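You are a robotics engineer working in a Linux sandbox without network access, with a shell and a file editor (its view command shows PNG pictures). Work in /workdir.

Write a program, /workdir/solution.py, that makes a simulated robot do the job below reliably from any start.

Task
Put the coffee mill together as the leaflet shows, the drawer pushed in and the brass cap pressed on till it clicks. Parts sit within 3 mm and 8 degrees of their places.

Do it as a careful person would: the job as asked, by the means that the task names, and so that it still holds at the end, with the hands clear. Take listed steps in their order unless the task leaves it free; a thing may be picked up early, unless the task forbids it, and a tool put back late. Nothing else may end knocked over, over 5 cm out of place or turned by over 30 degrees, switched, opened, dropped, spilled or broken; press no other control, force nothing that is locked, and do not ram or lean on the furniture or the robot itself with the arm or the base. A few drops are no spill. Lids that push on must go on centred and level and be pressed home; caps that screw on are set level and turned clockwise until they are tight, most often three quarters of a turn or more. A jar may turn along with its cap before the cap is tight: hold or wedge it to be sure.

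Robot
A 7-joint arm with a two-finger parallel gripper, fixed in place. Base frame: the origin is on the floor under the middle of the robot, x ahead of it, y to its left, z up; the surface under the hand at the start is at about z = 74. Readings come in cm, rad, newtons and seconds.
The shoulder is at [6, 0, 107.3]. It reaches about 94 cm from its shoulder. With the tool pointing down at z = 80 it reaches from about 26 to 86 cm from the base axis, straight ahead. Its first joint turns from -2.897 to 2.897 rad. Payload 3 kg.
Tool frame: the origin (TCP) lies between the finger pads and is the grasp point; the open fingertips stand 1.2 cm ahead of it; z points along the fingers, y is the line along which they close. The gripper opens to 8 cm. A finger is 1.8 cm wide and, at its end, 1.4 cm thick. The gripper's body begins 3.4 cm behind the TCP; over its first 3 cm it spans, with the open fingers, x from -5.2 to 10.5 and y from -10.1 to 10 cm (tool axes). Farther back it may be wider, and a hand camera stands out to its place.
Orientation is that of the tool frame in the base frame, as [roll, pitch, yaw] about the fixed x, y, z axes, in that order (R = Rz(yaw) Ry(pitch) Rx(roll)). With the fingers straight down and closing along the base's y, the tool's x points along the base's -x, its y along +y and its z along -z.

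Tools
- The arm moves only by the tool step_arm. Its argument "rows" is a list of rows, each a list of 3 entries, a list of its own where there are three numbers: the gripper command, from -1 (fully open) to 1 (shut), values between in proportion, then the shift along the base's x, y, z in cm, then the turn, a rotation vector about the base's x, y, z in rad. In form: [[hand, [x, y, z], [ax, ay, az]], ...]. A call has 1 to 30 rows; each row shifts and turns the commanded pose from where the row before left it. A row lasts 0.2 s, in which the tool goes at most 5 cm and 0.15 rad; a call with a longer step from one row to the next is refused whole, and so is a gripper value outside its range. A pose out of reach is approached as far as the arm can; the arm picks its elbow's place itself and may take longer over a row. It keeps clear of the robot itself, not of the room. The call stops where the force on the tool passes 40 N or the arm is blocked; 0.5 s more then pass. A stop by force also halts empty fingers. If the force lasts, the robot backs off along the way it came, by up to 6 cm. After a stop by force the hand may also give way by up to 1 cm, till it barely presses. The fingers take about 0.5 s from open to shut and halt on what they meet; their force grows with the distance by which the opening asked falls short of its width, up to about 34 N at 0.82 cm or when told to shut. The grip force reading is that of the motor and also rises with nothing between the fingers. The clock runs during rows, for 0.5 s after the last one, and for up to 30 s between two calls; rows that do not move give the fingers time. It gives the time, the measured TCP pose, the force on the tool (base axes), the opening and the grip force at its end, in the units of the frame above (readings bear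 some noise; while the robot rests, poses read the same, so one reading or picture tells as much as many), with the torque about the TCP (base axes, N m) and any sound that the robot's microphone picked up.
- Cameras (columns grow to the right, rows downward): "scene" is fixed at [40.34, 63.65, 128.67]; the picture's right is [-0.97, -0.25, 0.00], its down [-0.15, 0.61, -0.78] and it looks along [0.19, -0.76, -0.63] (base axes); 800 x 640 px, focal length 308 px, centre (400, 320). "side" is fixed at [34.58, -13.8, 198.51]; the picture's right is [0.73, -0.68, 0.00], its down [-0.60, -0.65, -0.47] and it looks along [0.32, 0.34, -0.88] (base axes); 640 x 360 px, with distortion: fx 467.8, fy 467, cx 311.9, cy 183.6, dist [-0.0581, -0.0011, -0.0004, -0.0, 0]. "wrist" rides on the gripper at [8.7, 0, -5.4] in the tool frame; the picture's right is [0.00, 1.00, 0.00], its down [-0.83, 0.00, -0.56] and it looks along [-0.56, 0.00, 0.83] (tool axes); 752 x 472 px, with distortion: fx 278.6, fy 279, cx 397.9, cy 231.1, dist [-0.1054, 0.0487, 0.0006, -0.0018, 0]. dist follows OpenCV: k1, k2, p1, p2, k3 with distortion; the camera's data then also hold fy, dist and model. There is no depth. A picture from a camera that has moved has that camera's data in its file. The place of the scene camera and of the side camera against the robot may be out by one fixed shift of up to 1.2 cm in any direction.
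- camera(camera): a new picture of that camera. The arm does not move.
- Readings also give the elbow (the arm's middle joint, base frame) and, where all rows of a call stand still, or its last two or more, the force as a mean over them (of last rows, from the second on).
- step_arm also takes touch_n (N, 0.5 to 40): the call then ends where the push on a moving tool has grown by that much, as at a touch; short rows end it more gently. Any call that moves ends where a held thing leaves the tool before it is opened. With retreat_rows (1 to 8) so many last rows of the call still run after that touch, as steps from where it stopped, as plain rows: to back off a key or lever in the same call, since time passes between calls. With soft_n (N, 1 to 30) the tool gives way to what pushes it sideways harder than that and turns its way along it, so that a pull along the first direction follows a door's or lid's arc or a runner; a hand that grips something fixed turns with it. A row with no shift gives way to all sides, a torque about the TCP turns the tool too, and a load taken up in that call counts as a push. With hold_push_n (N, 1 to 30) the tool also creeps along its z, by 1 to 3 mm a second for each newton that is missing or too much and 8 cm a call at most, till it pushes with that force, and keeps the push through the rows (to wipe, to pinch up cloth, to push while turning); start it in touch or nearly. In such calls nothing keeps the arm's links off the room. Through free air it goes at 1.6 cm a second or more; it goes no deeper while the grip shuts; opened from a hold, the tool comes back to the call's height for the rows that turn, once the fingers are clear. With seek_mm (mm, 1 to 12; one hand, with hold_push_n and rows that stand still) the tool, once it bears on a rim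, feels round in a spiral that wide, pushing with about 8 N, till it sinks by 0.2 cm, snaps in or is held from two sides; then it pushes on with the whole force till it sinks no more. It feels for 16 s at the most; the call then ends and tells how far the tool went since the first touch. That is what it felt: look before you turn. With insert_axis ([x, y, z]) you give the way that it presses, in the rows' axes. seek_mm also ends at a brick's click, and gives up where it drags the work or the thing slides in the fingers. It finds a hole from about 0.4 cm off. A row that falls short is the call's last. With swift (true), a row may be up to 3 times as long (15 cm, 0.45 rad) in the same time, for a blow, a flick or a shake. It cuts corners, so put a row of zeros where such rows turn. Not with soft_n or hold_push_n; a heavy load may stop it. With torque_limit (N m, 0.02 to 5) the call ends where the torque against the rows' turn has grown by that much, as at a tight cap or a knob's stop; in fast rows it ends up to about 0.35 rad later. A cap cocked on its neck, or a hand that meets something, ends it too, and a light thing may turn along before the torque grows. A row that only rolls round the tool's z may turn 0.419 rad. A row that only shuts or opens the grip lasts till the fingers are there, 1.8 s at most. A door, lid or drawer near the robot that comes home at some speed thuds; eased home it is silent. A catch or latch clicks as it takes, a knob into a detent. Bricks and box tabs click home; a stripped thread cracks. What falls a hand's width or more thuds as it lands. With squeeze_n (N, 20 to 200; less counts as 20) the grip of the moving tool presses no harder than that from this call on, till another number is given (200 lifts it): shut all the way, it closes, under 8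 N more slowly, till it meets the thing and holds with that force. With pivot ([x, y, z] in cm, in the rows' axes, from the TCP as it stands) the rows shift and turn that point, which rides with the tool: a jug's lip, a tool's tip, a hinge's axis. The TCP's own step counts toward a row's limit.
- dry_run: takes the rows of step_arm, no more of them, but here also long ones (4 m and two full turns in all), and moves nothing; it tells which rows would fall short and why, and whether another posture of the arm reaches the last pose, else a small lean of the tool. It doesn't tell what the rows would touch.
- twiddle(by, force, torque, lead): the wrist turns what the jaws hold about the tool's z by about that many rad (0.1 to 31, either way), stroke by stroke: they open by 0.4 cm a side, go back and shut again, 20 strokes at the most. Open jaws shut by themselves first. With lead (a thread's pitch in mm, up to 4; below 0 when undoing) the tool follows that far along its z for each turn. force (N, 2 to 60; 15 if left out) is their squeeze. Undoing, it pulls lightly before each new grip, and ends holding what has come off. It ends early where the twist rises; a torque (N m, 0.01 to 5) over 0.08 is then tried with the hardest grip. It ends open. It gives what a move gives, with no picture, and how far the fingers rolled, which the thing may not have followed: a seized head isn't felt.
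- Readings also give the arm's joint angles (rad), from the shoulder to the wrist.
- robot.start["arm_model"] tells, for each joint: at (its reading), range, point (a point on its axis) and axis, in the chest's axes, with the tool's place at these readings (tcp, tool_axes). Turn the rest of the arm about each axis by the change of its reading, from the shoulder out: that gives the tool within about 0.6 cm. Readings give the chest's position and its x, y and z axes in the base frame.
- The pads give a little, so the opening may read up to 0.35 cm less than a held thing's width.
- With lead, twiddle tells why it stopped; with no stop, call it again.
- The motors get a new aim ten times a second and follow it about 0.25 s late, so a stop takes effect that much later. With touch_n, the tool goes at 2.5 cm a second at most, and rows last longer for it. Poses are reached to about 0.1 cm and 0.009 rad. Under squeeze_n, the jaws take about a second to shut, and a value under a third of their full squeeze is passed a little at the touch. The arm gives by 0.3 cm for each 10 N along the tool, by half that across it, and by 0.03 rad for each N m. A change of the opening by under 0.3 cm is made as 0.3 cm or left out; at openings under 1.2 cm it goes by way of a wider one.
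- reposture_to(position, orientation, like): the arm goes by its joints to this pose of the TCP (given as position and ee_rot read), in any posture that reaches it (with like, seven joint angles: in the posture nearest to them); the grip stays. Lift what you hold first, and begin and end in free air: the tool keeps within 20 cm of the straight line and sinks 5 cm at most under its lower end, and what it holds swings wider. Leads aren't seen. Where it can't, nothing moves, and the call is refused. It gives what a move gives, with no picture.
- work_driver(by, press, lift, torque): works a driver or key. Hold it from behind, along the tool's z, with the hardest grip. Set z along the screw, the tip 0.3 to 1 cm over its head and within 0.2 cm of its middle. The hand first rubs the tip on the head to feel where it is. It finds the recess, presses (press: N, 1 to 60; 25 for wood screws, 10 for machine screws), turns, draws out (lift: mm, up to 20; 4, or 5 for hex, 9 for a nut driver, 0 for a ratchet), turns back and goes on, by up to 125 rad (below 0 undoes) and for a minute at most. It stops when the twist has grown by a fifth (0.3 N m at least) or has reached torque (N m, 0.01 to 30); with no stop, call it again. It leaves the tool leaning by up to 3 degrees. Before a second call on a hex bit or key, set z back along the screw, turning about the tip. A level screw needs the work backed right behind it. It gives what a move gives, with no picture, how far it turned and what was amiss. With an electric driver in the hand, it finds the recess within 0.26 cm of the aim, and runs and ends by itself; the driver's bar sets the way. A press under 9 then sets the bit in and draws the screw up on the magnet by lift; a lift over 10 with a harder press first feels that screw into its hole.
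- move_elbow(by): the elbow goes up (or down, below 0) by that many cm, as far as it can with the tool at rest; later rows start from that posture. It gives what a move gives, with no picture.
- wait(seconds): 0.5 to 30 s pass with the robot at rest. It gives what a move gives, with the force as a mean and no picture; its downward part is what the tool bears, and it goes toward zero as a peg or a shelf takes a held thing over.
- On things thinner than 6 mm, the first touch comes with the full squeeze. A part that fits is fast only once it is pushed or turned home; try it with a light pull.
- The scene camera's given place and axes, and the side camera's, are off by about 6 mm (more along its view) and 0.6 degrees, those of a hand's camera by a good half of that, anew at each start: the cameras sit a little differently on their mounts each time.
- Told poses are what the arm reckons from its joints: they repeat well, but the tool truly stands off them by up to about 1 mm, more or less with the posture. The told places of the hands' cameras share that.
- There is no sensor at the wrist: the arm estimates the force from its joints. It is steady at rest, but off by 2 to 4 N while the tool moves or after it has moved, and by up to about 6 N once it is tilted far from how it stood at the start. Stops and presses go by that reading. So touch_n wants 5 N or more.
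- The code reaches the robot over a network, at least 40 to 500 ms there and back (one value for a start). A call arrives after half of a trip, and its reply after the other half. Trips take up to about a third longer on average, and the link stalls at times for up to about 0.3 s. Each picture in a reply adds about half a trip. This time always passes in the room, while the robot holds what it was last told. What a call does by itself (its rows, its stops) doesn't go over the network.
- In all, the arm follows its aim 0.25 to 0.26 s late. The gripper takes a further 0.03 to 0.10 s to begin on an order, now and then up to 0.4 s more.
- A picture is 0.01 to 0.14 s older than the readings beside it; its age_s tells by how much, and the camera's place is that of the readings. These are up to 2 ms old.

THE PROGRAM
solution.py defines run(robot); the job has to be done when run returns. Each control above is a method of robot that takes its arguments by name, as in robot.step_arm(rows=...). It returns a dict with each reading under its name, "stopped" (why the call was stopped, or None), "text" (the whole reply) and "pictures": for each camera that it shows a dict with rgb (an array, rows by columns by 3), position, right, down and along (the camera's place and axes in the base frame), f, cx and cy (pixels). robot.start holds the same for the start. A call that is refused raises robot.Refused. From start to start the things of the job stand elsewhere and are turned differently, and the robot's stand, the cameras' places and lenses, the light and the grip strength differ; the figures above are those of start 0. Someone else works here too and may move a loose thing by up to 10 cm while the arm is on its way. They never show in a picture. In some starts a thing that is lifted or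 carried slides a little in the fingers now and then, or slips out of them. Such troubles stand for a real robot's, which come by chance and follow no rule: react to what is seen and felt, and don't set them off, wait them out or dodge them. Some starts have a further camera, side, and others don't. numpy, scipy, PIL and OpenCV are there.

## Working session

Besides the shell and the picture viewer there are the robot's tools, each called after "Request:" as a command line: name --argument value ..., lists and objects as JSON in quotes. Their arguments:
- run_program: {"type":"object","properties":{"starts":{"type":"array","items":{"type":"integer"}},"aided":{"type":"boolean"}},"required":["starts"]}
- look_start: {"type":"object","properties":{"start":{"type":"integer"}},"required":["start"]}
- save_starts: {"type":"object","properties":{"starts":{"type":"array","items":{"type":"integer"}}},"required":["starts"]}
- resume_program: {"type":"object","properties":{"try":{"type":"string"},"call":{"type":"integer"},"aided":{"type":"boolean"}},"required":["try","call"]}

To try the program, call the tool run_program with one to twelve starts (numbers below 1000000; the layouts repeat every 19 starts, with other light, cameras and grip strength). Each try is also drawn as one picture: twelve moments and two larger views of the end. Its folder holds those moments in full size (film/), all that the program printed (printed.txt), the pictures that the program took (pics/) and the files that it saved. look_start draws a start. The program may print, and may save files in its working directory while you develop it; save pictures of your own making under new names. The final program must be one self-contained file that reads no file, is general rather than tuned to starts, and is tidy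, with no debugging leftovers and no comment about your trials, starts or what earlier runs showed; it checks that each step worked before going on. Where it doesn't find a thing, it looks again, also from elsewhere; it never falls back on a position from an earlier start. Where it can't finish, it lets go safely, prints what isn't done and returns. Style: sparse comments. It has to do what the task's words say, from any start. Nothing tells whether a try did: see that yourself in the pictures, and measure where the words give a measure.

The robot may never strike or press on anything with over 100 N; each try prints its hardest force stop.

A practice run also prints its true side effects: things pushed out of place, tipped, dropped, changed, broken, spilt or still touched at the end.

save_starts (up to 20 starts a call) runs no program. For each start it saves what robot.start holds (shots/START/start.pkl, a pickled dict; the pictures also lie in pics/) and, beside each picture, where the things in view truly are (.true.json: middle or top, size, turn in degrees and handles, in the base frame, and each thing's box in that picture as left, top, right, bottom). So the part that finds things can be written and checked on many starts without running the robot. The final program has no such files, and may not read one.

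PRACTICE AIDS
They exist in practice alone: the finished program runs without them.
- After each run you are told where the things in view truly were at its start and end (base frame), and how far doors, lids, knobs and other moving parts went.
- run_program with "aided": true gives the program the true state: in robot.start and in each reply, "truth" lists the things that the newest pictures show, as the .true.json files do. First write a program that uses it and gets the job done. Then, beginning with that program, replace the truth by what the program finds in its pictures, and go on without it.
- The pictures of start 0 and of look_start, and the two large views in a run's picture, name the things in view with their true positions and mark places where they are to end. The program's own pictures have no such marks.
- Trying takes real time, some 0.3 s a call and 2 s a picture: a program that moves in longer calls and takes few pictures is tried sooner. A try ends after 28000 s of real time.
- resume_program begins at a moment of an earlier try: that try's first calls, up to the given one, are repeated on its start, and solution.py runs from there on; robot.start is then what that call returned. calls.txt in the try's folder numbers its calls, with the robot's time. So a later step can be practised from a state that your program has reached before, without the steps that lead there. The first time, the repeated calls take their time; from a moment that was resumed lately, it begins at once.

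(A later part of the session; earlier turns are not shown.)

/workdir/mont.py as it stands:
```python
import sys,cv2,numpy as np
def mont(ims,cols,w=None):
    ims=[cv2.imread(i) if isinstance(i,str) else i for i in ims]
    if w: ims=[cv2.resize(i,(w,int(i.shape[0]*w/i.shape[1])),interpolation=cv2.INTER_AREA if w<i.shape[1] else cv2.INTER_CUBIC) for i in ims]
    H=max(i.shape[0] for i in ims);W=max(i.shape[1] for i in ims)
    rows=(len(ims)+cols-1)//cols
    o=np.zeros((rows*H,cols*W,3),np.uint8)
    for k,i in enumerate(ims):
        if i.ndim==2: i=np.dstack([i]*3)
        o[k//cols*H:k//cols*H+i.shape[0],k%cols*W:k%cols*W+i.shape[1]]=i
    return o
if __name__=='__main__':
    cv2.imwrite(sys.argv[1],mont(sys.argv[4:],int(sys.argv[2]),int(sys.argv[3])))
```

```bash
cd /workdir && cat src/4_plan.py
```

```text
# The parts, and ways to handle them

@dataclass(eq=False)
class Part:
    name: str
    shape: Shape
    seat: np.ndarray    # its place, in the mill's frame
    entry: float        # how far above its seat it first meets the mill
    floor: float        # the fingertips stay above this height on it
    waist: float        # the middle of the pads stays above this one
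    falls: tuple        # the angles, in degrees, by which it can lie tipped over
    round: bool = True

    def __str__(self):
        return self.name


@dataclass
class Grasp:
    tool: np.ndarray    # in the part's frame
    width: float
    aside: float        # the jaws come down this far to one side and draw the part to their middle
    risk: float

    @property
    def opening(self):
        return min(8.0, self.width + 1.6 + 2 * abs(self.aside))

    def at(self, pose):
        return pose @ self.tool @ shift(y=self.aside)


PARTS = drawer, ring, shaft, hopper, cover, collar, crank, cap = (
    Part("drawer", DRAWER, shift(-5.1, 0, 1), 0.0, 2.45, 2.0, (90, -90), round=False),
    Part("ring burr", RING, shift(z=6.1), 1.5, 1.65, 1.3, (90,)),
    Part("burr shaft", SHAFT, shift(z=6.1), 2.6, 0.0, 7.87, (94.7,)),
    Part("hopper", HOPPER, shift(z=7.6), 1.1, 2.8, 2.0, (83.9, 180)),
    Part("cover", COVER, shift(z=11.6), 5.5, 1.12, 0.5, (90, 180)),
    Part("collar", COLLAR, shift(z=13.7), 3.4, 0.17, 0.6, (90,)),
    Part("crank", CRANK, shift(z=14.9) @ turn(z=-QUARTER), 2.2, 0.13, 0.5, (90, -90), round=False),
    Part("cap", CAP, shift(z=16.15), 0.95, 0.2, 0.8, (90, 180)),
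)
KNOB = 6.8
DRAWER_RUN = 5.1
DRAWER_LANE = np.array([((-27, -3, 3), (-5, 3, 30)), ((-17.5, -6, 0), (-5, 6, 30)), ((-19, -10.5, 6), (-3, 10.5, 30))])

FINGERTIP = 1.23
HAND = np.array([
    ((-2.0, -10.3, -5.5), (2.0, 10.3, -3.35)),
    ((-2.6, -10.3, -8.0), (2.6, 10.3, -5.5)),
    ((-3.2, -10.3, -13.0), (3.2, 10.3, -8.0)),
    ((-3.7, -9.0, -15.6), (3.7, 0.0, -11.0)),
    ((-5.25, -1.7, -8.4), (0.0, 1.7, -4.55)),
    ((0.0, -0.6, -10.2), (8.5, 0.6, -6.9)),
    ((7.3, -1.3, -8.4), (8.8, 1.3, -5.55)),
    ((8.8, -1.3, -8.4), (11.1, 1.3, -4.95)),
])
WRIST_RADIUS, FOREARM_RADIUS = 4.9, 6.5
CLEARANCE = 2.0
LEANS = np.radians([0, 8, -8, 16, -16, 23, -23, -30, 32, 42, 52])
YAWS = np.radians(np.arange(0, 360, 15))
EASY = 3.5


def hand_boxes(opening):
    half = opening / 2
    finger = np.array([((-0.9, half, -1.2), (0.9, half + 1.7, FINGERTIP)), ((-1.2, half, -3.4), (1.2, half + 2.8, -1.2))])
    return np.r_[HAND, finger, np.sort(finger * [1, -1, 1], axis=1)]


def bounds(points):
    return np.array([[points.min(0), points.max(0)]])


def lowest(pose, boxes):
    return pose[2, 3] + (boxes * pose[2, :3]).min(1).sum(1).min()


def gap(boxes, points):
    if not len(points):
        return np.inf
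    beyond = np.maximum(boxes[:, None, 0] - points, points - boxes[:, None, 1]).clip(0)
    return np.sqrt(np.square(beyond).sum(2).min())


def upright(pose):
    return tilt(pose) < 0.2


def alike(part, first, second, within):
    change, middle = inv(first) @ second, part.shape.middle
    return norm(apply(change, middle) - middle) < within and (tilt(change) if part.round else norm(rotvec(change))) < 0.14


def lean_of(tool):
    return tilt(tool @ pointing(0))


def lying(part, angle=0.0):
    """The part tipped by that angle, resting on the plane z = 0 with its middle over the origin."""
    tipped = turn(y=angle) if part.round else turn(x=angle)
    x, y, _ = apply(tipped, part.shape.middle)
    return shift(-x, -y, -apply(tipped, part.shape.points)[:, 2].min()) @ tipped


def holds(part, pose, makeshift):
    """Where the fingers can close level on the part: (how far along it, floor, the hand's yaws)."""
    round_axis = YAWS if abs(pose[2, 2]) > 0.98 else heading(pose[:3, 2]) + np.array([0, np.pi])
    lengthwise = heading(pose[:3, 0]) + np.array([0, np.pi])
    if part is drawer:
        return [(along, part.floor, lengthwise) for along in (2.8, 6.5)[:1 + makeshift]]
    if part is crank:
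        return [(0.0, part.floor, lengthwise)] * bool(upright(pose)) + [(KNOB, 1.4, round_axis)] * makeshift
    return [(0.0, part.floor, round_axis)]


def grasps(part, pose, makeshift):
    """Ways to take the part where it lies. The makeshift ones do for moving it about, not for fitting it."""
    bottom = apply(pose, part.shape.points)[:, 2].min()
    manners = [(0.0, 0.0, lean) for lean in LEANS]
    if makeshift:
        manners += itertools.product((0.45, -0.45), [0.0], LEANS)
    if makeshift and part in (collar, cap):
        manners += itertools.product((0.0, 0.45, -0.45), [part.waist - part.floor], np.radians(np.arange(-12, 17, 4)))
    for along, floor, yaws in holds(part, pose, makeshift):
        for (ahead, shallow, lean), yaw in itertools.product(manners, yaws):
            hand = pointing(yaw, lean)
            tips = apply(hand, [(-0.9, 0, FINGERTIP), (0.9, 0, FINGERTIP)])
            point = apply(pose, [along, 0, max(part.waist, floor + shallow - (tips @ pose[:3, 2]).min())])
            point[2] = max(point[2], bottom + 0.12 - tips[:, 2].min())
            tool = inv(pose) @ shift(*point + apply(turn(z=yaw), [ahead, 0, 0])) @ hand
            x, y, z = (local := apply(inv(tool), part.shape.cloud)).T
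            between = y[(abs(x) < 0.9) & (z < FINGERTIP)]
            if len(between) and gap(HAND[:1], local[z < -2]) > 0.1 and gap(HAND[1:], local[z < -4]) > 0.5:
                width, risk = 2 * abs(between).max(), 2 * (abs(ahead) + shallow)
                yield Grasp(tool, width, 0.0, risk)
                if makeshift and (along == KNOB or part in (ring, cover, collar, cap)):
                    yield from (Grasp(tool, width, side * (3.4 - width / 2), risk + 2) for side in (1, -1))


class Bench:
    """What stands where, as far as the pictures have shown, and how the hand gets at it."""

    def __init__(self, arm, mill, leaflet, places):
        self.arm, self.mill, self.leaflet = arm, mill, leaflet
        self.places = [place for place in apply(inv(mill), places) if -25 < place[0] < 3 and 17 < norm(place) < 40]
        self.poses = {}
        self.fitted = []
        self.balked = []    # tool poses on the way to which the hand met something

    def things(self, *without):
        return [(MILL, self.mill), (LEAFLET, self.leaflet)] + [
            (part.shape, pose) for part, pose in self.poses.items() if part not in without]

    def loose(self):
        return [part for part in self.poses if part not in self.fitted]

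    def points(self, part):
        return apply(self.poses[part], part.shape.cloud)

    def cloud(self, *without):
        points = np.vstack([apply(pose, shape.cloud) for shape, pose in self.things(*without)])
        return points[np.unique((points / 0.5).round(), axis=0, return_index=True)[1]]

    def room(self, tool, boxes, cloud):
        """How far boxes on the tool and the forearm are from the points, and the hand from the table."""
        local = apply(inv(tool), cloud)
        nearby = ((local > boxes.min((0, 1)) - 3) & (local < boxes.max((0, 1)) + 3)).all(1)
        gaps = [gap(boxes, local[nearby]), lowest(tool, HAND) - TABLE]
        elbow, wrist, _, _ = self.arm.posture(tool)
        bulge = 8 * unit(np.cross(tool[:3, 2], tool[:3, 3] - wrist))
        forearm = np.linspace([wrist - bulge, wrist, wrist + bulge], elbow, 8)[:5].reshape(-1, 3)
        neck = apply(tool, np.linspace((0, 0, -13), (0, 0, -27), 8))
        for axis, radius in ((neck, WRIST_RADIUS), (forearm, FOREARM_RADIUS)):
            high = cloud[cloud[:, 2] > axis[:, 2].min() - radius - 3]
            gaps += [gap(np.stack([axis, axis], 1), high) - radius, axis[:, 2].min() - radius - TABLE]
        return min(gaps)

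    def cost(self, tool, opening, cloud):
        boxes = hand_boxes(opening)
        strain = max(self.arm.strain(tool), self.arm.strain(shift(z=8) @ tool))
        room = self.room(tool, boxes, cloud[cloud[:, 2] > lowest(tool, boxes)]) if strain < 1 else 0
        balks = sum(norm(tool - other) < 0.8 for other in self.balked)
        return 3 * strain**2 + 1.5 / min(room, 3) + lean_of(tool) + 3 * balks if room > 0.45 else np.inf

    def picks(self, part, cloud, makeshift):
        pose = self.poses[part]
        for grasp in grasps(part, pose, makeshift):
            cost = grasp.risk + self.cost(grasp.at(pose), grasp.opening, cloud)
            if cost < np.inf:
                yield cost, grasp

    def easy(self, part, cloud):
        return any(cost < EASY for cost, _ in self.picks(part, cloud, False))

    def plan(self, part, picks, targets):
        """The easiest way to take the part to one of the targets: (grasp, target), or None."""
        cloud = self.cloud(part)
        least, best, known = np.inf, None, {}
        for first, grasp in sorted(picks, key=lambda pick: pick[0]):
            here = grasp.at(self.poses[part])
            yaw = self.arm.split(here)[-1]
            for target in targets if first + 0.5 < least else []:
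                there = target @ grasp.tool
                total = first + 0.1 * abs(yaw - self.arm.bearing(here[:3, 3])) + 0.25 * abs(self.arm.split(there)[-1] - yaw)
                if total + 0.5 + lean_of(there) < least:
                    key = tuple(there.round(2).flat)
                    if key not in known:
                        known[key] = self.cost(there, grasp.width + 1.2, cloud)
                    if total + known[key] < least:
                        least, best = total + known[key], (grasp, target)
        return best

    def seats(self, part):
        """The poses in which the part is let go at the mill."""
        if part is drawer:
            return [self.mill @ shift(-DRAWER_RUN) @ part.seat]
        return [self.mill @ part.seat @ turn(z=yaw) for yaw in (YAWS if part.round else [0])]

    def at_seat(self, part):
        return alike(part, self.mill @ part.seat, self.poses[part], 0.4)

    def short_of_seat(self, part):
        """Poses on the part's way into the mill."""
        out, run = (-self.mill[:3, 0], DRAWER_RUN + 2) if part is drawer else (UP, part.entry + 0.3)
        return [shift(*way * out) @ self.mill @ part.seat @ turn(z=yaw)
                for way in np.arange(0, run, 0.5) for yaw in (np.arange(-0.6, 0.7, 0.15) if part is crank else [0])]

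    def in_lane(self, points):
        return drawer not in self.fitted and gap(DRAWER_LANE, apply(inv(self.mill), points)) < 1.0

    def free_spots(self, part, near, angle=0.0):
        """Poses on the table near that pose, tipped by angle, with room around them."""
        cloud = self.cloud(part)
        footprint = bounds(apply(lying(part), np.r_[part.shape.points, part.shape.points + 20 * UP]))
        spots = []
        for place in self.places:
            pose = self.mill @ shift(*place) @ turn(*rotvec(part.seat))
            if not self.in_lane(apply(pose @ lying(part), part.shape.cloud)):
                room = gap(footprint, apply(inv(pose), cloud))
                way = norm((pose - near)[:2, 3]) + norm(place)
                spots += [(way - 6 * min(room, 7), pose)] * int(room > 2.5)
        spots.sort(key=lambda spot: spot[0])
        yaws = YAWS[::2] if part.round or angle else [0]
        return [pose @ turn(z=yaw) @ lying(part, angle) for _, pose in spots[:5] for yaw in yaws]

    def set_aside(self, part):
        """A plan that takes the part into the open and stands it as nearly upright as one grasp can."""
        pose, cloud = self.poses[part], self.cloud(part)
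        picks = list(self.picks(part, cloud, makeshift=not self.easy(part, cloud)))
        for angle in np.arange(0, tilt(pose) + 0.01, 0.2) if picks else []:
            plan = self.plan(part, picks, self.free_spots(part, pose, angle if part.round or pose[2, 1] > 0 else -angle))
            if plan:
                return plan

    def resting_place(self, part, held):
        """Where to set down the part that the hand holds in that way."""
        cloud, now = self.cloud(), self.arm.pose
        tools = [shift(*spot[:2, 3]) @ level for spot in self.free_spots(part, now)
                 for level in [twist([0, 0, 0, *share * swing((now @ held)[:3, 2], UP)]) @ turn(*rotvec(now))
                               for share in (1, 0.5, 0)]]
        tools = [shift(z=self.mill[2, 3] - apply(tool @ held, part.shape.points)[:, 2].min()) @ tool for tool in tools]
        return min(tools, key=lambda tool: self.cost(tool, self.arm.opening + 1.2, cloud) + 5 * tilt(tool @ held)) @ held

    def blockers(self, part):
        """Loose parts that keep the hand from this one."""
        def away(other):
            return gap(bounds(self.points(part)), self.points(other))

        near = sorted((other for other in self.loose() if other is not part and away(other) < 13), key=away)
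        for count in range(1, len(near) + 1):
            if any(self.picks(part, self.cloud(part, *near[:count]), True)):
                return near[:count][::-1]
        return []

    def next_move(self, part):
        """What to take next so as to get the part fitted: (part, grasp, target, whether that fits it)."""
        built = np.vstack([self.cloud(*PARTS)] + [apply(self.mill @ each.seat, each.shape.cloud) for each in PARTS])
        hindering = [other for other in self.loose()
                     if other is not part and (self.in_lane(self.points(other)) or not self.easy(other, built))]
        for wanted in hindering + [part]:
            if wanted is part and upright(self.poses[part]):
                plan = self.plan(part, self.picks(part, self.cloud(part), False), self.seats(part))
                if plan:
                    return part, *plan, True
            plan = self.set_aside(wanted)
            if plan:
                return wanted, *plan, False
            for blocker in self.blockers(wanted):
                plan = self.set_aside(blocker)
                if plan:
                    return blocker, *plan, False
        raise Failed(f"the hand cannot get at the {part}")

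    def lifted(self, tool, boxes, cloud):
        while self.room(tool, boxes, cloud) < CLEARANCE or lowest(tool, boxes) < TABLE + CLEARANCE:
            tool = shift(z=1.0) @ tool
        return tool

    def route(self, goal, boxes, level):
        """Tool poses that lead up, across at level or as much higher as is needed, and down toward the goal."""
        start, cloud = self.arm.pose, self.cloud()
        level = max(level, min(start[2, 3], goal[2, 3]))
        way = [shift(z=level - tool[2, 3]) @ tool for tool in [start] + self.arm.path(start, goal, step=2.5)]
        lifts = maximum_filter1d([self.lifted(tool, boxes, cloud)[2, 3] - level for tool in way], 3)
        lifts = np.minimum(np.maximum.accumulate(lifts), np.maximum.accumulate(lifts[::-1])[::-1])
        return [shift(z=lift) @ tool for lift, tool in zip(lifts, way)] + [self.lifted(goal, boxes, cloud)]

    def go(self, goal, load=None):
        """Takes the tool to the goal, the last bit by touch; load is the points of what it holds, in its frame."""
        boxes, level = hand_boxes(self.arm.opening), TABLE + 15
        if load is not None:
            boxes, level = np.r_[boxes, bounds(load)], TABLE
        route = self.route(goal, boxes, level)
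        if not self.arm.travel(*route):
            raise Failed("the arm was stopped on its way")
        return route[-1] is goal or self.arm.move(goal, step=0.5, touch_n=10)

    def viewpoint(self, point, height, yaw):
        """A free pose within reach from which the hand's camera sees the point."""
        tool = shift(*point[:2], TABLE + height) @ pointing(self.arm.bearing(point) + yaw)
        return self.lifted(self.arm.within_reach(tool), hand_boxes(8), self.cloud())
```

```bash
cd /workdir && cat src/5_scout.py
```

```text
# Finding things

SEARCH_ORDER = cover, drawer, hopper, ring, crank, collar, cap, shaft
SURE, DOUBTFUL = 0.3, 0.1
SWEEP = (-18, 22), (4, 24), (-14, 0), (4, -24), (-18, -22)


def resting_poses(part, degrees):
    on_end = part.round and degrees % 180 == 0
    return [turn(z=yaw) @ lying(part, np.radians(degrees)) for yaw in ([0] if on_end else YAWS)]


def recognise_mill(view):
    guesses = [shift(*place) @ turn(z=yaw) for _, place in mill_candidates(view)[:1] for yaw in np.arange(0, 6.28, 0.1)]
    guesses.sort(key=lambda pose: -agreement(MILL, pose, [view], within=2.5))
    fitted = [fit(MILL, pose, [view], (1, 1, 0.3, 0, 0, 0.1), reach=0.6)[0] for pose in guesses[:6]]
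    return best_of((agreement(MILL, pose, [view]), pose) for pose in fitted)


class Scout:
    """Takes the pictures that make the bench's map and keep it true."""

    def __init__(self, arm):
        self.arm, self.mount = arm, np.eye(4)
        self.to_tool = inv(camera_pose(arm.robot.start["pictures"]["wrist"])) @ arm.pose
        mill, views = self.survey(*self.find_mill())
        self.area = apply(mill, grid(np.arange(-40, 30, 0.5), np.arange(-54, 54, 0.5)))
        self.bare = apply(mill, grid(np.arange(-28, 15, 1.5), np.arange(-44, 44, 1.5)).reshape(-1, 3))
        for view in views:
            view.balance(self.bare, [(MILL, mill)])
        leaflet = find_leaflet(mill, views)
        x, y, _ = np.moveaxis(apply(inv(leaflet), self.area), -1, 0)
        self.top = table_top(self.area, views, [(MILL, mill), (LEAFLET, leaflet)]) & ((x < 1) | (abs(y) > 24))
        self.bench = Bench(arm, mill, leaflet, self.area[2::6, ::6][self.top[2::6, ::6]])
        doubts = {}
        for part in SEARCH_ORDER:
            score, pose = self.on_table(part, views, 0)
            if score > SURE:
                self.bench.poses[part] = pose
            else:
                doubts[part] = pose if score > DOUBTFUL else mill
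        for part, guess in doubts.items():
            self.find(part, apply(guess, part.shape.middle))

    def picture(self):
        picture = self.arm.robot.camera(camera="wrist")["pictures"]["wrist"]
        return View(picture, self.mount, camera_pose(picture) @ self.to_tool, self.arm.opening)

    def look(self):
        view = self.picture()
        view.balance(self.bare, self.bench.things())
        return view

    def look_from(self, point, height, yaw):
        self.bench.go(self.bench.viewpoint(point, height, yaw))
        self.arm.open(8)
        return self.look()

    def find_mill(self):
        arm = self.arm
        hints = [arm.bearing(place) for _, place in mill_candidates(View(arm.robot.start["pictures"]["scene"]))]
        for bearing in hints[:1] + [0, 0.9, -0.9, 1.8, -1.8]:
            arm.face(bearing)
            for _, place in mill_candidates(self.picture())[:2]:
                arm.travel(arm.within_reach(shift(*place + 30 * UP) @ pointing(arm.bearing(place))))
                view = self.picture()
                score, mill = recognise_mill(view)
                if score > 0.55:
                    return shift(z=TABLE - mill[2, 3]) @ mill, view
        raise Failed("the mill's body was not found")

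    def survey(self, mill, first):
        """Views from all round give both the mill's pose and the camera's mounting."""
        arm, views = self.arm, [first]
        over = shift(*mill[:3, 3]) @ turn(z=arm.bearing(mill[:3, 3]))
        round_it = (-1.4, 4, 26), (-1.4, -2, 16), (0, -2, 15), (1.5, -2, 16), (1.5, 4, 26), (2.95, 0, 22)
        stands = [over @ turn(z=yaw) @ shift(ahead, 0, height) @ pointing(0) for yaw, ahead, height in round_it]
        stands += [arm.within_reach(mill @ shift(-12, side, 26) @ pointing(0)) for side in (24, -24)]
        for stand in stands:
            arm.travel(stand)
            views.append(self.picture())
        for reach in (0.7, 0.2):
            mill, correction = fit(MILL, mill, views, (1, 1, 0.03, 0, 0, 0.1) + (0.4,) * 3 + (0.01,) * 3, reach=reach)
            self.mount = self.mount @ correction
            for view in views:
                view.pose = view.told @ self.mount
        return mill, views

    def on_table(self, part, views, degrees):
        return search(part.shape, resting_poses(part, degrees), self.area, self.top, views, self.bench.things(part))

    def on_mill(self, part, views, starts):
        """Colour counts for little here, since metal mirrors the wood: (rating, pose)."""
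        others = self.bench.things(part)
        spread = (0.2, 0.2, 0.1) + ((0, 0, 0) if part.round else (0.02, 0.02, 0.1))
        score, pose = best_fit(part.shape, starts, views, spread, others)
        return score * min(0.6, 6 * colouring(part.shape, pose, views, others)), pose

    def anywhere(self, part, views):
        """The part's likeliest pose, be it standing, fallen or on the mill: (rating, pose)."""
        bench = self.bench
        found = [self.on_table(part, views, degrees) for degrees in (0, *part.falls)]
        if part is PARTS[len(bench.fitted)]:
            score, stuck = self.on_mill(part, views, bench.short_of_seat(part))
            found += [self.on_mill(part, views, [bench.mill @ part.seat]), (0.8 * score, stuck)]
        return best_of(found)

    def find(self, part, near):
        """Looks for a part round a place, then all over the table, and makes sure of it from close by."""
        bench = self.bench
        around = [(near, 20, yaw) for yaw in (-0.9, 0.3, 1.5)]
        all_over = [(apply(bench.mill, [x, y, 0]), 26, 0) for x, y in SWEEP]
        behind_mill = [(apply(bench.mill, [9, 0, 0]), 22, yaw) for yaw in (-1.4, 1.5)]
        bench.poses.setdefault(part, bench.mill @ part.seat)
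        for stands in (around, all_over + behind_mill):
            score, pose = self.anywhere(part, [self.look_from(*stand) for stand in stands])
            if score > DOUBTFUL:
                bench.poses[part] = pose
                views = [self.look_from(apply(pose, part.shape.middle), 13, yaw) for yaw in (2.2, 0.5, -1.2)]
                score, pose = self.anywhere(part, views)
                if score > SURE:
                    bench.poses[part] = pose
                    return True
        del bench.poses[part]
        return False

    def locate(self, part, views, rise=0.0):
        """Refines a loose part's pose: (agreement, pose)."""
        pose = self.bench.poses[part]
        spread = (0.4, 0.4, rise, 0, 0, 0 if part.round and upright(pose) else 0.1)
        return best_fit(part.shape, [pose], views, spread, self.bench.things(part))

    def check_loose(self, view, wanted):
        """Finds again what is not where the view should show it; True if the map was right."""
        bench, before = self.bench, dict(self.bench.poses)
        shown = [part for part in bench.loose() if part is wanted or (
            norm(before[part][:3, 3] - view.eye) < 32
            and view.sees(bench.points(part)[::5], bench.things(part)).mean() > 0.8)]
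        located = {part: self.locate(part, [view]) for part in shown}
        for part, (score, pose) in located.items():
            if score > 0.55:
                bench.poses[part] = pose
            elif not self.find(part, apply(before[part], part.shape.middle)):
                return False
        return all(alike(part, before[part], bench.poses[part], 0.8) for part in shown)

    def locate_mill(self, view, held=()):
        """The told poses shift a little with the posture, so the mill is measured anew in each."""
        bench = self.bench
        mill = fit(MILL, bench.mill, [view], (0.1, 0.1, 0.05, 0, 0, 0.002), bench.things()[2:] + list(held), 0.2)[0]
        drift, bench.mill = mill @ inv(bench.mill), mill
        for part in bench.fitted:
            bench.poses[part] = drift @ bench.poses[part]
        return drift

    def locate_shaft(self, views, held=()):
        """The shaft has some play; a single view tells it only across the line of sight."""
        bench = self.bench
        if shaft in bench.fitted:
            pose = bench.poses[shaft]
            sight = shift(*pose[:3, 3]) @ turn(z=heading(pose[:3, 3] - views[0].eye))
            spread = (0.1 * (len(views) > 1), 0.1, 0, 0, 0, 0)
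            starts = [pose, bench.mill @ shaft.seat][:len(views)]
            bench.poses[shaft] = best_fit(SHAFT, starts, views, spread, bench.things(shaft) + list(held), sight)[1]

    def examine_mill(self, point):
        """Two views at right angles of a point on the mill."""
        yaw = self.arm.split(self.arm.pose)[-1] - self.arm.bearing(self.arm.pose[:3, 3])
        first = self.look_from(point, 20, yaw)
        self.locate_mill(first)
        second = self.look_from(point, 20, yaw + (QUARTER if yaw < 0.3 else -QUARTER))
        first.pose = self.locate_mill(second) @ first.pose
        return [first, second]

    def inspect(self, part):
        """Enters in the map where a part that was left on the mill really is."""
        bench = self.bench
        bench.poses[part] = seat = bench.mill @ part.seat
        views = self.examine_mill(seat[:3, 3])
        score, bench.poses[part] = self.on_mill(part, views, [bench.mill @ part.seat])
        if score < SURE:
            self.find(part, seat[:3, 3])
        elif part is not cap:
            self.locate_shaft(views)
```

```bash
cd /workdir && cat src/6_job.py; cat mk.sh; cat dev.py
```

```text
# The job

ATTEMPTS = 12
TOUCH = 6.0
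SLACK = 0.35
NUDGES = [(0, 0)] + [(radius * np.cos(angle), radius * np.sin(angle))
                     for radius, count in ((0.09, 4), (0.18, 8)) for angle in np.arange(count) * 2 * np.pi / count]


class Job:
    def __init__(self, arm):
        self.arm = arm
        self.scout = Scout(arm)
        self.bench = self.scout.bench
        self.in_hand, self.held = None, np.eye(4)    # the part last taken, and its pose in the tool's frame

    def assemble(self):
        for part in PARTS:
            self.install(part)
            self.bench.fitted.append(part)
            print(f"The {part} is in place.")

    def install(self, part):
        bench = self.bench
        for _ in range(ATTEMPTS):
            if part not in bench.poses and not self.scout.find(part, bench.mill[:3, 3]):
                raise Failed(f"the {part} was not found")
            if bench.at_seat(part) and (part is not cap or self.arm.clicked):
                return
            if part is cap and bench.at_seat(cap):
                self.press_cap()
            else:
                self.handle(*bench.next_move(part))
        raise Failed(f"the {part} did not go home")

    def handle(self, part, grasp, target, fits):
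        try:
            if not self.pick(part, grasp):
                return
            if not fits:
                self.put_down(part, target)
            elif part is drawer:
                self.fit_drawer()
            else:
                self.stack(part, inv(self.bench.mill) @ target)
        except Dropped:
            print(f"The {part} slipped out of the fingers.")
            self.arm.open(0)
            self.scout.find(part, self.arm.pose[:3, 3])

    def pick(self, part, grasp):
        arm, bench, scout = self.arm, self.bench, self.scout
        above = shift(z=8) @ grasp.at(bench.poses[part])
        bench.go(above)
        arm.open(grasp.opening)
        view = scout.look()
        if not scout.check_loose(view, part):
            return False
        if norm(arm.pose - above) > 1:
            bench.go(above)
            arm.open(grasp.opening)
        tool = grasp.at(bench.poses[part])
        if arm.move(shift(z=3) @ tool, step=1.5) and arm.move(tool, step=0.4, touch_n=8):
            pose = scout.locate(part, [view, scout.picture()], 0.1)[1]
            if alike(part, pose, bench.poses[part], 0.5):
                arm.settle(grasp.at(pose))
                arm.holding = arm.shut(grasp.width)
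        if not arm.holding:
            arm.open(grasp.opening)
            arm.move(shift(z=8) @ arm.pose, step=1.5)
            scout.find(part, tool[:3, 3])
            return False
        self.in_hand, self.held = part, inv(arm.pose) @ pose
        self.held[1, 3] -= (self.held @ grasp.tool)[1, 3]
        del bench.poses[part]
        arm.clicked = False
        return True

    def follow(self, part, view, *hints):
        """Notices if the part has slid in the fingers; hints are poses that it may have come to."""
        pose, others = view.tool @ self.held, self.bench.things()
        pads = shift(*view.tool[:3, 3]) @ turn(z=heading(view.tool[:, 1]) - QUARTER)
        slides = [pads @ shift(z=z) @ turn(y=y) @ inv(pads) @ pose for z in (0, -0.4) for y in (0, -0.15, 0.15)]
        spread = (0.3, 0.01, 0.3, 0.002, 0.1, 0 if part.round else 0.1)
        slid = best_fit(part.shape, slides + list(hints), [view], spread, others, pads)[1]
        before, after = (agreement(part.shape, each, [view], others, 2.5) for each in (pose, slid))
        note('slide', part, before, after, (inv(pads) @ slid @ inv(pose) @ pads))
        if after > before + 0.12:
            self.held = inv(view.tool) @ slid
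        return after > before + 0.12

    def carry(self, part, pose):
        self.bench.go(pose @ inv(self.held), apply(self.held, part.shape.points))

    def aim(self, part):
        self.arm.rest()
        view = self.scout.picture()
        self.follow(part, view)
        held = [(part.shape, view.tool @ self.held)]
        self.scout.locate_mill(view, held)
        self.scout.locate_shaft([view], held)

    def left(self, target, way=-UP):
        return (target - self.arm.pose @ self.held)[:3, 3] @ way

    def release(self, part, away=4 * UP):
        self.bench.poses[part] = self.arm.pose @ self.held
        self.arm.open(self.arm.opening + 1.4)
        self.arm.move(shift(*away) @ self.arm.pose, step=1.0)

    def put_down(self, part, target):
        self.carry(part, shift(z=1.5) @ target)
        self.follow(part, self.scout.picture())
        self.arm.move(shift(z=0.6) @ target @ inv(self.held), step=0.5)
        self.arm.move(shift(z=-0.3) @ target @ inv(self.held), step=0.12, touch_n=TOUCH)
        self.release(part)
        self.bench.poses[part] = target
        if tilt(target) > 0.05:
            self.scout.find(part, apply(target, part.shape.middle))

    def put_back(self, part):
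        self.put_down(part, self.bench.resting_place(part, self.held))

    def insert(self, part, target, way, run, slack):
        """Slides the part along way to within slack of the target, trying to the sides where it catches."""
        arm = self.arm
        across = np.array([np.cross(arm.pose[:3, 1], way), arm.pose[:3, 1]])
        at_entry = shift(*-part.entry * way) @ target
        for nudge in NUDGES:
            aim = shift(*nudge @ across) @ target @ inv(self.held)
            arm.settle(shift(*-run * way) @ aim)
            arm.move(shift(*0.25 * way) @ aim, step=0.12, touch_n=TOUCH)
            self.follow(part, self.scout.picture(), target, at_entry)
            if self.left(target, way) < slack:
                return True
            run = self.left(target, way) + 0.25
        return False

    def fit_drawer(self):
        arm, bench = self.arm, self.bench
        before = shift(-11.2, 0, 1.0) @ drawer.seat
        self.carry(drawer, bench.mill @ before)
        self.aim(drawer)
        inward = bench.mill[:3, 0]
        if not self.insert(drawer, bench.mill @ shift(-DRAWER_RUN, 0, 0.2) @ drawer.seat, inward, 9.3 - DRAWER_RUN, 0.6):
            arm.move(shift(*self.left(bench.mill @ before, inward) * inward) @ arm.pose, step=0.5)
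            return self.put_back(drawer)
        arm.move(shift(z=-0.2) @ arm.pose, step=0.1, touch_n=TOUCH)
        self.release(drawer, 5 * UP - inward)
        self.push_drawer()
        self.scout.inspect(drawer)

    def push_drawer(self):
        arm, bench = self.arm, self.bench
        home = bench.mill @ shift(-8.55, 0, 3.2) @ pointing(0, -0.25)
        inward = bench.mill[:3, 0]
        arm.open(0.4)
        bench.go(shift(*-(DRAWER_RUN + 1.5) * inward) @ home)
        for force in (10, 20, 30):
            arm.move(shift(*0.6 * inward) @ home, step=0.25, touch_n=force)
            if (home - arm.pose)[:3, 3] @ inward < 0.2:
                break
        arm.move(shift(*-inward) @ arm.pose, step=0.5)

    def on_shaft(self, pose):
        return shift(*(self.bench.poses[shaft] - pose)[:2, 3]) @ pose

    def stack(self, part, seat):
        """Lowers the part onto the mill; seat is its pose there, in the mill's frame."""
        arm, bench, scout = self.arm, self.bench, self.scout
        self.carry(part, shift(z=part.entry + 1.2) @ bench.mill @ seat)
        self.aim(part)
        target = self.on_shaft(bench.mill @ seat) if part in (crank, cap) else bench.mill @ seat
        if self.insert(part, target, -UP, part.entry + 0.3, 1.6 if part is crank else SLACK) and part is crank:
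            self.engage_crank(target)
        if self.left(target) < SLACK:
            self.release(part)
            scout.inspect(part)
        else:
            arm.move(shift(z=part.entry + 1.2 - self.left(target)) @ arm.pose, step=0.4)
            self.put_back(part)
            scout.locate_shaft(scout.examine_mill(bench.mill[:3, 3]))

    def turn_crank(self, target, angle):
        """Turns the crank about the target's axis to that angle from it, under a light push."""
        now = inv(target) @ self.arm.pose @ self.held
        sweep = np.linspace(heading(now[:, 0]), angle, 6)[1:]
        self.arm.move(*(target @ shift(z=now[2, 3]) @ turn(z=each) @ inv(self.held) for each in sweep),
                      spin=0.05, hold_push_n=5, insert_axis=[0, 0, -1])

    def engage_crank(self, target):
        for angle in (0.6, -0.6, 0.6, -0.6):
            if self.left(target) > SLACK:
                self.turn_crank(target, angle)
        # Going past the mark and back leaves the shaft's flats centred in the hub.
        for angle in (-0.4, 0.2, 0):
            self.turn_crank(self.bench.mill @ crank.seat, angle)

    def press_cap(self):
        arm, bench = self.arm, self.bench
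        press = shift(*apply(bench.poses[cap], [0, 0, 1.82 + FINGERTIP])) @ pointing(arm.split(arm.pose)[-1])
        bench.go(shift(z=1.5) @ press)
        arm.open(0)
        arm.settle(shift(z=0.4) @ press)
        for force in (14, 22, 32):
            if not arm.clicked:
                arm.move(shift(z=-2) @ press, step=0.1, touch_n=force)
        arm.move(shift(z=2) @ press, step=1.0)
        arm.open(8)
        self.scout.inspect(cap)

    def withdraw(self):
        """Sets down what the hand still holds and takes the hand clear."""
        arm = self.arm
        with suppress(Failed, Dropped):
            if arm.holding:
                self.put_back(self.in_hand)
        with suppress(Dropped):
            if arm.holding:
                arm.move(shift(z=TABLE + FINGERTIP - arm.pose[2, 3]) @ arm.pose, step=0.3, touch_n=TOUCH)
        arm.open(arm.opening + 1.4)
        arm.move(shift(z=max(0, TABLE + 32 - arm.pose[2, 3])) @ arm.pose, step=2.0)


def run(robot):
    job = None
    try:
        job = Job(Arm(robot))
        job.assemble()
        print("The coffee mill is put together.")
    except (Failed, robot.Refused) as trouble:
        undone = PARTS[len(job.bench.fitted):] if job else PARTS
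        print(f"Stopped, because {trouble}. Not fitted: {', '.join(map(str, undone))}.")
    if job:
        job.withdraw()
cd /workdir; cat src/*.py "$@" dev.py > solution.py; python -c "import solution"


# ---- development wrapper ----
import pickle as _pickle, time as _time, sys as _sys, traceback as _tb
import warnings as _w; _w.filterwarnings('ignore', 'Gimbal')
class _Rec:
    def __init__(s, robot):
        s._r = robot; s.Refused = robot.Refused; s.start = robot.start; s.log = [('start', {}, s._pack(robot.start), '')]
    def _pack(s, r):
        r = dict(r); r['pictures'] = {k: dict(p, rgb=cv2.imencode('.png', p['rgb'])[1]) for k, p in r.get('pictures', {}).items()}
        return r
    def __getattr__(s, name):
        def call(**kw):
            r = getattr(s._r, name)(**kw)
            f = _sys._getframe(1); where = []
            while f and f.f_code.co_name != 'run':
                where.append(f.f_code.co_name); f = f.f_back
            s.log.append((name, kw, s._pack(r), '<'.join(where)))
            return r
        return call
_run = run
def _note(*a):
    _rec.log.append(('note', a, {}, ''))
def note(*a): _out('   ~' + ' '.join(_fmt(x) for x in a))
def _fmt(x):
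    if isinstance(x, Part): return x.name
    if isinstance(x, View): return 'V'
    if isinstance(x, Shape): return 'S'
    if isinstance(x, Grasp): return _fmt(x.tool) + ' w%.2f a%.1f r%.1f' % (x.width, x.aside, x.risk)
    if isinstance(x, list) and (len(x) > 4 or x and isinstance(x[0], np.ndarray)): return '..'
    if isinstance(x, np.ndarray) and x.shape == (4, 4):
        return '[%.2f %.2f %.2f|%.1f %.1f %.1f]' % (*x[:3, 3], *Rotation.from_matrix(x[:3, :3]).as_euler('xyz', True))
    if isinstance(x, (tuple, list, np.ndarray)): return '(' + ' '.join(_fmt(y) for y in x) + ')'
    if isinstance(x, (float, np.floating)): return '%.2f' % x
    return str(x)
_lines = []
def _out(t): _lines.append(t)
_print = print
def print(*a): _out('>> ' + ' '.join(map(str, a)))
def _ncalls(): return sum(e[0] != 'note' for e in _rec.log) - 1
def _trace(cls, *names):
    for name in names:
        if not hasattr(cls, name): continue
        def make(name, f):
            def g(self, *a, **k):
                n0 = _ncalls()
                try:
                    r = f(self, *a, **k)
                except Exception as e:
                    _out(f'#{n0}-{_ncalls()} {name}{_fmt(a)} RAISED {e!r}'); raise
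                b = getattr(self, 'bench', None); sc = getattr(self, 'scout', self)
                extra = ' left %.2f' % self.left(*a[1:3]) if name == 'insert' else ' left %.2f' % self.left(a[0]) if name == 'engage_crank' else ' held ' + _fmt(self.held) if name in ('pick', 'follow') else ' mill ' + _fmt(b.mill) if name == 'locate_mill' else ' rel ' + _fmt(inv(b.mill @ shaft.seat) @ b.poses[shaft]) if name == 'locate_shaft' and shaft in b.fitted else ' rel ' + _fmt(inv(b.mill @ a[0].seat) @ r[1]) + ' agr %.2f col %.2f' % (agreement(a[0].shape, r[1], a[1], b.things(a[0])), colouring(a[0].shape, r[1], a[1], b.things(a[0]))) if name == 'on_mill' else ''
                _out(f'#{n0}-{_ncalls()} {name}{_fmt(a)} -> {_fmt(r)}{extra}')
                if b is not None and hasattr(b, 'poses'):
                    _note(name, str(a[0]) if a and isinstance(a[0], Part) else '', dict(mill=b.mill, leaflet=b.leaflet, mount=sc.mount, held=getattr(self, 'held', None), poses={p.name: T for p, T in b.poses.items()}, fitted=[p.name for p in b.fitted]))
                return r
            return g
        setattr(cls, name, make(name, getattr(cls, name)))
_trace(Scout, 'find_mill', 'on_table', 'on_mill', 'find', 'locate', 'locate_mill', 'locate_shaft', 'inspect')
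_trace(Bench, 'next_move')
_trace(Job, 'pick', 'follow', 'insert', 'put_down', 'engage_crank', 'press_cap', 'assemble', 'put_back', 'push_drawer')
def run(robot):
    global _rec
    _rec = _Rec(robot); t = _time.process_time()
    try:
        _run(_rec)
    except Exception:
        print(_tb.format_exc())
    finally:
        print('cpu %.0f' % (_time.process_time() - t))
        open('trace.txt', 'w').write('\n'.join(_lines) + '\n')
        _print(' | '.join(l[3:][-90:].replace(' is in place.', '').replace('The ', '') for l in _lines if l.startswith('>> '))[-400:])
        _pickle.dump(_rec.log, open('log.pkl', 'wb'))
```

```bash
cd /workdir && cat tfol3.py; echo ------; cat tfol4.py; echo -----; cat summ.py; cat ed.py; ls; ls tries 2>/dev/null | tail -30
```

```text
from lib import *
import time
def cases(runs):
    for run in runs:
        ev=events(run);held=None
        for n,p,st,V,i in ev:
            if n=='follow':
                v=V[-1];M=st['mill'];o=[(MILL,M),(LEAFLET,st['leaflet'])]+[(PN[k].shape,T) for k,T in st['poses'].items()]
                v.balance(apply(M, grid(np.arange(-28, 15, 1.5), np.arange(-44, 44, 1.5)).reshape(-1, 3)),o)
                yield run,i,PN[p],v,held,st['held'],o
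            if n in('pick','follow'): held=st['held']
def gripped(part,pose,view):
    x,y,z=apply(inv(view.tool)@pose,part.shape.cloud).T
    return ((abs(x)<0.9)&(abs(z)<FINGERTIP)&(abs(y)>view.opening/2-0.25)).any()
def support(part,T,v,o): return agreement(part.shape,T,[v],o,2.0)*(0.5+colouring(part.shape,T,[v],o))
def track(part,pose,v,o):
    pads = shift(*v.tool[:3, 3]) @ turn(z=heading(v.tool[:, 1]) - QUARTER)
    spread = (0.3, 0.01, 0.3, 0.002, 0.1, 0 if part.round else 0.1)
    fits=[best_fit(part.shape,[s],[v],spread,o,pads)[1] for s in [pose]+slides(part.shape,pose,pads,v,o)]
    return best_of((support(part,T,v,o),T) for T in fits if gripped(part,T,v)),pads
def dist(part,A,B): return norm(apply(A,part.shape.skin[:50])-apply(B,part.shape.skin[:50]),axis=1).max() if B is not None else -1
if __name__=='__main__':
    rng=np.random.default_rng(1);rows=[];cnt={}
    for run,i,part,v,h0,h1,o in cases(sys.argv[2:]):
        cnt[run,part]=cnt.get((run,part),0)+1
        if cnt[run,part]>3: continue
        t=time.time();pose=v.tool@h0;(a,T),pads=track(part,pose,v,o);b=support(part,pose,v,o);t=time.time()-t
        true=T if a>1.25*b else pose
        P=pads@shift(rng.uniform(-.5,.5),0,rng.uniform(-.3,.8))@turn(y=rng.uniform(-.2,.2))@inv(pads)@true
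        (a2,T2),_=track(part,P,v,o)
        rows.append((run,i,part.name,v.where.split('<')[1],b,a,dist(part,pose,T),dist(part,pose,v.tool@h1),support(part,P,v,o),a2,dist(part,true,T2),t))
    pickle.dump(rows,open(sys.argv[1],'wb'))
------
import pickle,numpy as np
R=pickle.load(open('/workdir/v/f1.pkl','rb'))+pickle.load(open('/workdir/v/f2.pkl','rb'))
print(len(R),np.mean([r[-1] for r in R]))
for r in R:
    if r[5]>1.15*r[4] or r[7]>0: print(*r[:4],np.round(r[4:8],2))
for p in sorted({r[2] for r in R}):
    A=np.array([r[4:] for r in R if r[2]==p]);print(p,len(A),'before',np.percentile(A[:,0],[0,10,50]).round(2),'moved',np.percentile(A[:,2],[50,90,100]).round(2),'| synth ratio',np.percentile(A[:,5]/A[:,4],[0,10,50]).round(2),'err',np.percentile(A[:,6],[50,75,90,100]).round(2))
-----
import sys,re,glob
for pat in sys.argv[1:]:
  for d in sorted(glob.glob(f'/workdir/runs/{pat}*'),key=lambda d:int(d.split('start')[-1])):
    out=[];part=''
    for l in open(d+'/trace.txt'):
        m=re.match(r'#(\d+)-(\d+) (\w+)\((.*)',l)
        if m:
            a,b,n,rest=int(m[1]),int(m[2]),m[3],m[4]
            if n=='next_move' and 'RAISED' not in l:
                part=rest.split('-> (')[1].split(' [')[0].replace('burr ','').replace(' burr','');out.append('| '+(part if 'True)' in l[-8:] else '('+part+')'))
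            if 'RAISED' in l: out.append(f'{n}!{l.split("RAISED ")[1].strip()}@{b}')
            elif n=='insert': out.append(f'i{b-a}:{rest.split(" ")[-1]}')
            elif n=='find': out.append(f'FIND({rest.split(" (")[0][:10]})@{a}')
            elif n=='pick' and '-> False' in l: out.append(f'MISS@{b}')
            elif n=='engage_crank': out.append(f'e{b-a}:{rest.split(" ")[-1]}')
            elif n=='on_mill': out.append('r'+rest.split('-> (')[1].split()[0][1:])
            elif n=='press_cap': out.append('press')
            elif n=='follow' and '-> True' in l: out.append(f'SLID@{b}')
    print(d.split('/')[-1],' '.join(out))
def sub(f,a,b,n=1):
    f='/workdir/'+(f if '.' in f else __import__('glob').glob('src/'+f+'*',root_dir='/workdir')[0])
    s=open(f).read(); assert s.count(a)>=1,(f,a); open(f,'w').write(s.replace(a,b,n))
base.py
calls.py
dev.py
ed.py
exp1.py
exp2.py
exp3.py
exp4.py
lib.py
m1.py
m2.py
m3.py
m4.py
meas.py
mill.pkl
mk.sh
mont.py
pics
proto.py
proto2.py
protolib.py
pv.py
refine.py
refmill.py
runs
shots
solution.py
src
src_018
src_021
start0
stops.py
summ.py
t1.py
t10.py
t11.py
t12.py
t13.py
t14.py
t2.py
t3.py
t4.py
t5.py
t6.py
t7.py
t8.py
t9.py
tcol.py
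tdet.py
tfol.py
tfol2.py
tfol3.py
tfol4.py
tleaf.py
tplan.py
tr.sh
ttip.py
v
```

```bash
cd /workdir && python tfol4.py; cat lib.py; cat tr.sh; ls runs | tail -50 | tr '\n' ' '; df -h /workdir | tail -1
```

```text
174 0.6952215501631813
024_start0 54 drawer aim [0.71 0.99 0.14 0.14]
024_start0 137 burr shaft insert [0.78 1.03 6.44 0.  ]
024_start2 71 drawer aim [0.32 1.02 0.64 0.64]
024_start2 249 crank aim [0.91 1.05 0.06 0.  ]
024_start4 109 crank put_down [0.34 0.65 0.54 0.54]
024_start4 211 burr shaft insert [0.6  0.71 0.35 0.  ]
024_start4 300 collar insert [0.47 0.5  0.15 3.57]
024_start10 37 crank put_down [0.65 0.98 0.22 0.18]
024_start10 62 drawer insert [0.31 1.16 2.03 1.46]
024_start10 67 drawer insert [0.54 1.15 1.96 0.  ]
024_start17 53 cap put_down [0.76 0.96 0.53 0.  ]
024_start17 104 drawer aim [0.74 0.99 0.08 0.08]
024_start17 267 burr shaft aim [0.65 0.79 2.17 0.  ]
024_start17 272 burr shaft insert [0.55 0.66 0.58 0.  ]
024_start17 326 cover aim [0.79 0.98 0.08 0.  ]
024_start17 332 cover insert [0.69 1.02 0.09 0.11]
024_start17 362 collar insert [0.31 0.36 0.61 0.  ]
019_start9 79 ring burr aim [0.64 0.77 3.16 0.  ]
019_start9 155 cover insert [0.61 0.81 0.07 0.  ]
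019_start9 200 crank aim [0.63 0.85 0.31 0.31]
020_start11 37 crank put_down [0.7  0.95 0.14 0.  ]
020_start11 110 burr shaft aim [0.67 0.78 1.2  0.  ]
020_start11 115 burr shaft insert [0.51 0.58 1.28 0.  ]
020_start11 210 crank aim [0.86 1.02 0.07 0.07]
020_start15 87 ring burr insert [0.53 0.76 2.22 0.  ]
020_start15 131 hopper aim [0.41 0.5  0.07 0.  ]
020_start15 136 hopper insert [0.49 0.61 0.07 0.  ]
020_start15 187 collar insert [0.29 0.34 0.93 0.  ]
020_start15 205 crank put_down [0.71 0.89 0.72 0.  ]
020_start15 226 crank insert [0.78 0.91 0.07 0.07]
020_start17 50 drawer aim [0.79 0.97 0.06 0.  ]
020_start17 56 drawer insert [0.62 0.89 0.09 0.1 ]
020_start17 81 ring burr aim [0.38 0.5  2.87 0.  ]
020_start17 103 burr shaft aim [0.56 0.81 0.45 0.41]
020_start17 154 cover aim [0.71 0.94 0.08 0.  ]
020_start17 160 cover insert [0.71 0.92 0.08 0.  ]
020_start17 224 crank aim [0.82 0.97 0.11 0.  ]
020_start17 228 crank insert [0.74 0.85 0.1  0.11]
burr shaft 21 before [0.51 0.56 0.75] moved [0.45 2.17 6.44] | synth ratio [1.05 1.08 1.22] err [0.57 0.94 1.25 5.36]
cap 19 before [0.69 0.76 0.88] moved [0.07 0.2  0.53] | synth ratio [1.22 1.3  2.9 ] err [0.14 0.2  0.58 1.76]
collar 21 before [0.29 0.35 0.53] moved [0.13 0.61 1.33] | synth ratio [0.94 1.59 2.89] err [0.11 0.47 1.3  2.33]
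cover 22 before [0.61 0.65 0.81] moved [0.07 0.13 0.24] | synth ratio [1.23 1.42 2.64] err [0.04 0.09 0.12 0.18]
crank 22 before [0.34 0.65 0.83] moved [0.07 0.52 0.72] | synth ratio [1.03 1.58 2.35] err [0.06 0.07 0.1  0.62]
drawer 26 before [0.31 0.56 0.79] moved [0.07 1.35 2.03] | synth ratio [1.18 1.76 3.29] err [0.05 0.06 0.09 0.17]
hopper 21 before [0.41 0.44 0.51] moved [0.07 0.26 0.6 ] | synth ratio [1.44 1.69 2.23] err [0.29 0.47 0.59 1.7 ]
ring burr 22 before [0.34 0.38 0.52] moved [0.07 2.64 3.16] | synth ratio [1.57 1.63 2.59] err [0.64 3.   3.54 3.97]
import glob,pickle,sys,os
_src=''.join(open(f).read() for f in sorted(glob.glob('/workdir/src/*.py')))
exec(compile(_src,'SRC','exec'))
open('/tmp/SRC.py','w').write(_src)
from mont import mont
def note(*a): pass
np.set_printoptions(precision=3,suppress=True,linewidth=170)
def load(run):
    log=pickle.load(open(f'/workdir/runs/{run}/log.pkl','rb'))
    for n,k,r,w in log:
        for p in r.get('pictures',{}).values(): p['rgb']=cv2.imdecode(p['rgb'],1)
    return log
def views_of(log,mount=np.eye(4)):
    out=[];last=None
    for n,k,r,w in log:
        if 'position' in r: last=r
        if 'wrist' in r.get('pictures',{}):
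            T=shift(*last['position']);T[:3,:3]=Rotation.from_euler('xyz',last['ee_rot']).as_matrix()
            C=camera_pose(r['pictures']['wrist'])
            if not out: tt=inv(C)@T
            v=View(r['pictures']['wrist'],mount,C@tt,last['opening']);v.truth=r.get('truth');v.opening=last['opening'];v.where=w;out.append(v)
    return out
SH={'mill drawer':DRAWER,'ring burr':RING,'burr shaft':SHAFT,'brass hopper':HOPPER,'copper cover':COVER,'black collar':COLLAR,'crank':CRANK,'brass cap':CAP}
def truepose(t):
    c=t['centre'];z=t['foot_top_z'][0];y=np.radians(t['yaw'])
    if t['name']=='mill drawer': return shift(c[0],c[1],z)@turn(z=y+QUARTER)@shift(-3.2)
    if t['name']=='crank': return shift(c[0],c[1],z)@turn(z=y)@shift(-3.42)
    return shift(c[0],c[1],z)@turn(z=y)
def alltruth(log):
    d={}
    for n,k,r,w in log:
        for t in r.get('truth',[]) or []:
            if t['name'] in SH: d.setdefault(t['name'],t)
    return d
def draw(v,items,S=1,img=None,col=(0,255,0)):
    if img is None: img=cv2.resize(np.clip(v.image,0,255).astype(np.uint8)[...,::-1],None,fx=S,fy=S,interpolation=cv2.INTER_CUBIC)
    for sh,T in items:
        p,_=v.outline(sh,T,[],spacing=2.5/S)
        if len(p):
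            for q in v.project(apply(T,p)): cv2.circle(img,(int((q[0]+.5)*S),int((q[1]+.5)*S)),0 if S==1 else 1,col,-1)
    return img
def survey(s):
    log=load(f'{"008" if s<10 else "009" if s<18 else "016"}_start{s}')
    _,M,mount=[k for n,k,r,w in log if n=='note'][0]
    return log,M,mount,views_of(log,mount)[1:],alltruth(log)
import json
def shot(s):
    d={}
    for f in glob.glob(f'/workdir/shots/{s}/**/*.true.json',recursive=True):
        j=json.load(open(f))
        for t in (j if isinstance(j,list) else j.get('things',j)): d[t['name']]=t
    return pickle.load(open(f'/workdir/shots/{s}/start.pkl','rb')),d

PN={p.name:p for p in PARTS}
def events(run,recal=False):
    """(name, part, state, views so far, call number)"""
    log=load(run);st=[k for n,k,r,w in log if n=='note'];mount=st[0][2]['mount']
    if recal:
        Mx,c=fit(MILL,st[0][2]['mill'],views_of(log,mount)[2:11],(1,1,.02,0,0,.1,.4,.4,.4,.01,.01,.01),reach=.2);mount=mount@c;print(run,c[:3,3],rotvec(c),Mx[:3,3],np.degrees(heading(Mx[:,0])).round(2))
    V=views_of(log,mount);out=[];nv=0;i=-1
    for n,k,r,w in log:
        if n=='note': out.append((k[0],k[1],k[2],V[:nv],i))
        else:
            i+=1
            if 'wrist' in r.get('pictures',{}): V[nv].n=i;nv+=1
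    return out
def crop(v,items,S=4,pad=14,around=None,cols=((0,255,0),(0,0,255),(255,0,255))):
    sh,T=around or items[0];px=v.project(apply(T,sh.points));a=np.maximum(px.min(0)-pad,0).astype(int)*S;b=np.minimum(px.max(0)+pad,v.size).astype(int)*S
    img=cv2.resize((255*(np.clip(v.image,0,255)/255)**.7).astype(np.uint8)[...,::-1],None,fx=S,fy=S,interpolation=cv2.INTER_CUBIC)
    for it,c in zip(items,cols):
        p,_=v.outline(*it,[],spacing=2.5)
        for q in v.project(apply(it[1],p)): cv2.circle(img,(int((q[0]+.5)*S),int((q[1]+.5)*S)),1,c,-1)
    return img[a[1]:b[1],a[0]:b[0]]
def row(ims,h):
    return np.hstack([cv2.resize(i,(max(1,int(i.shape[1]*h/i.shape[0])),h),interpolation=cv2.INTER_AREA) for i in ims])
# tr.sh RUN a b
awk -v a=$2 -v b=$3 '{ if (match($0,/^#[0-9]+-[0-9]+/)) { split(substr($0,2,RLENGTH-1),x,"-"); n=x[2] } if (n>=a && n<=b) print substr($0,1,170) }' /workdir/runs/$1/trace.txt
009_start10 009_start11 009_start12 009_start13 009_start14 009_start15 009_start16 009_start17 009_start18 012_start18 013_start18 014_start18 015_start18 016_start18 017_start12 017_start5 017_start6 017_start9 018_start12 018_start13 018_start16 018_start5 018_start6 018_start9 019_start0 019_start9 020_start0 020_start1 020_start10 020_start11 020_start14 020_start15 020_start17 020_start2 020_start3 020_start4 020_start7 020_start8 021_start0 022_start8 023_start0 023_start17 023_start4 023_start8 024_start0 024_start10 024_start17 024_start2 024_start4 024_start8 /dev/vda        252G  4.6G   77G   6% /
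```

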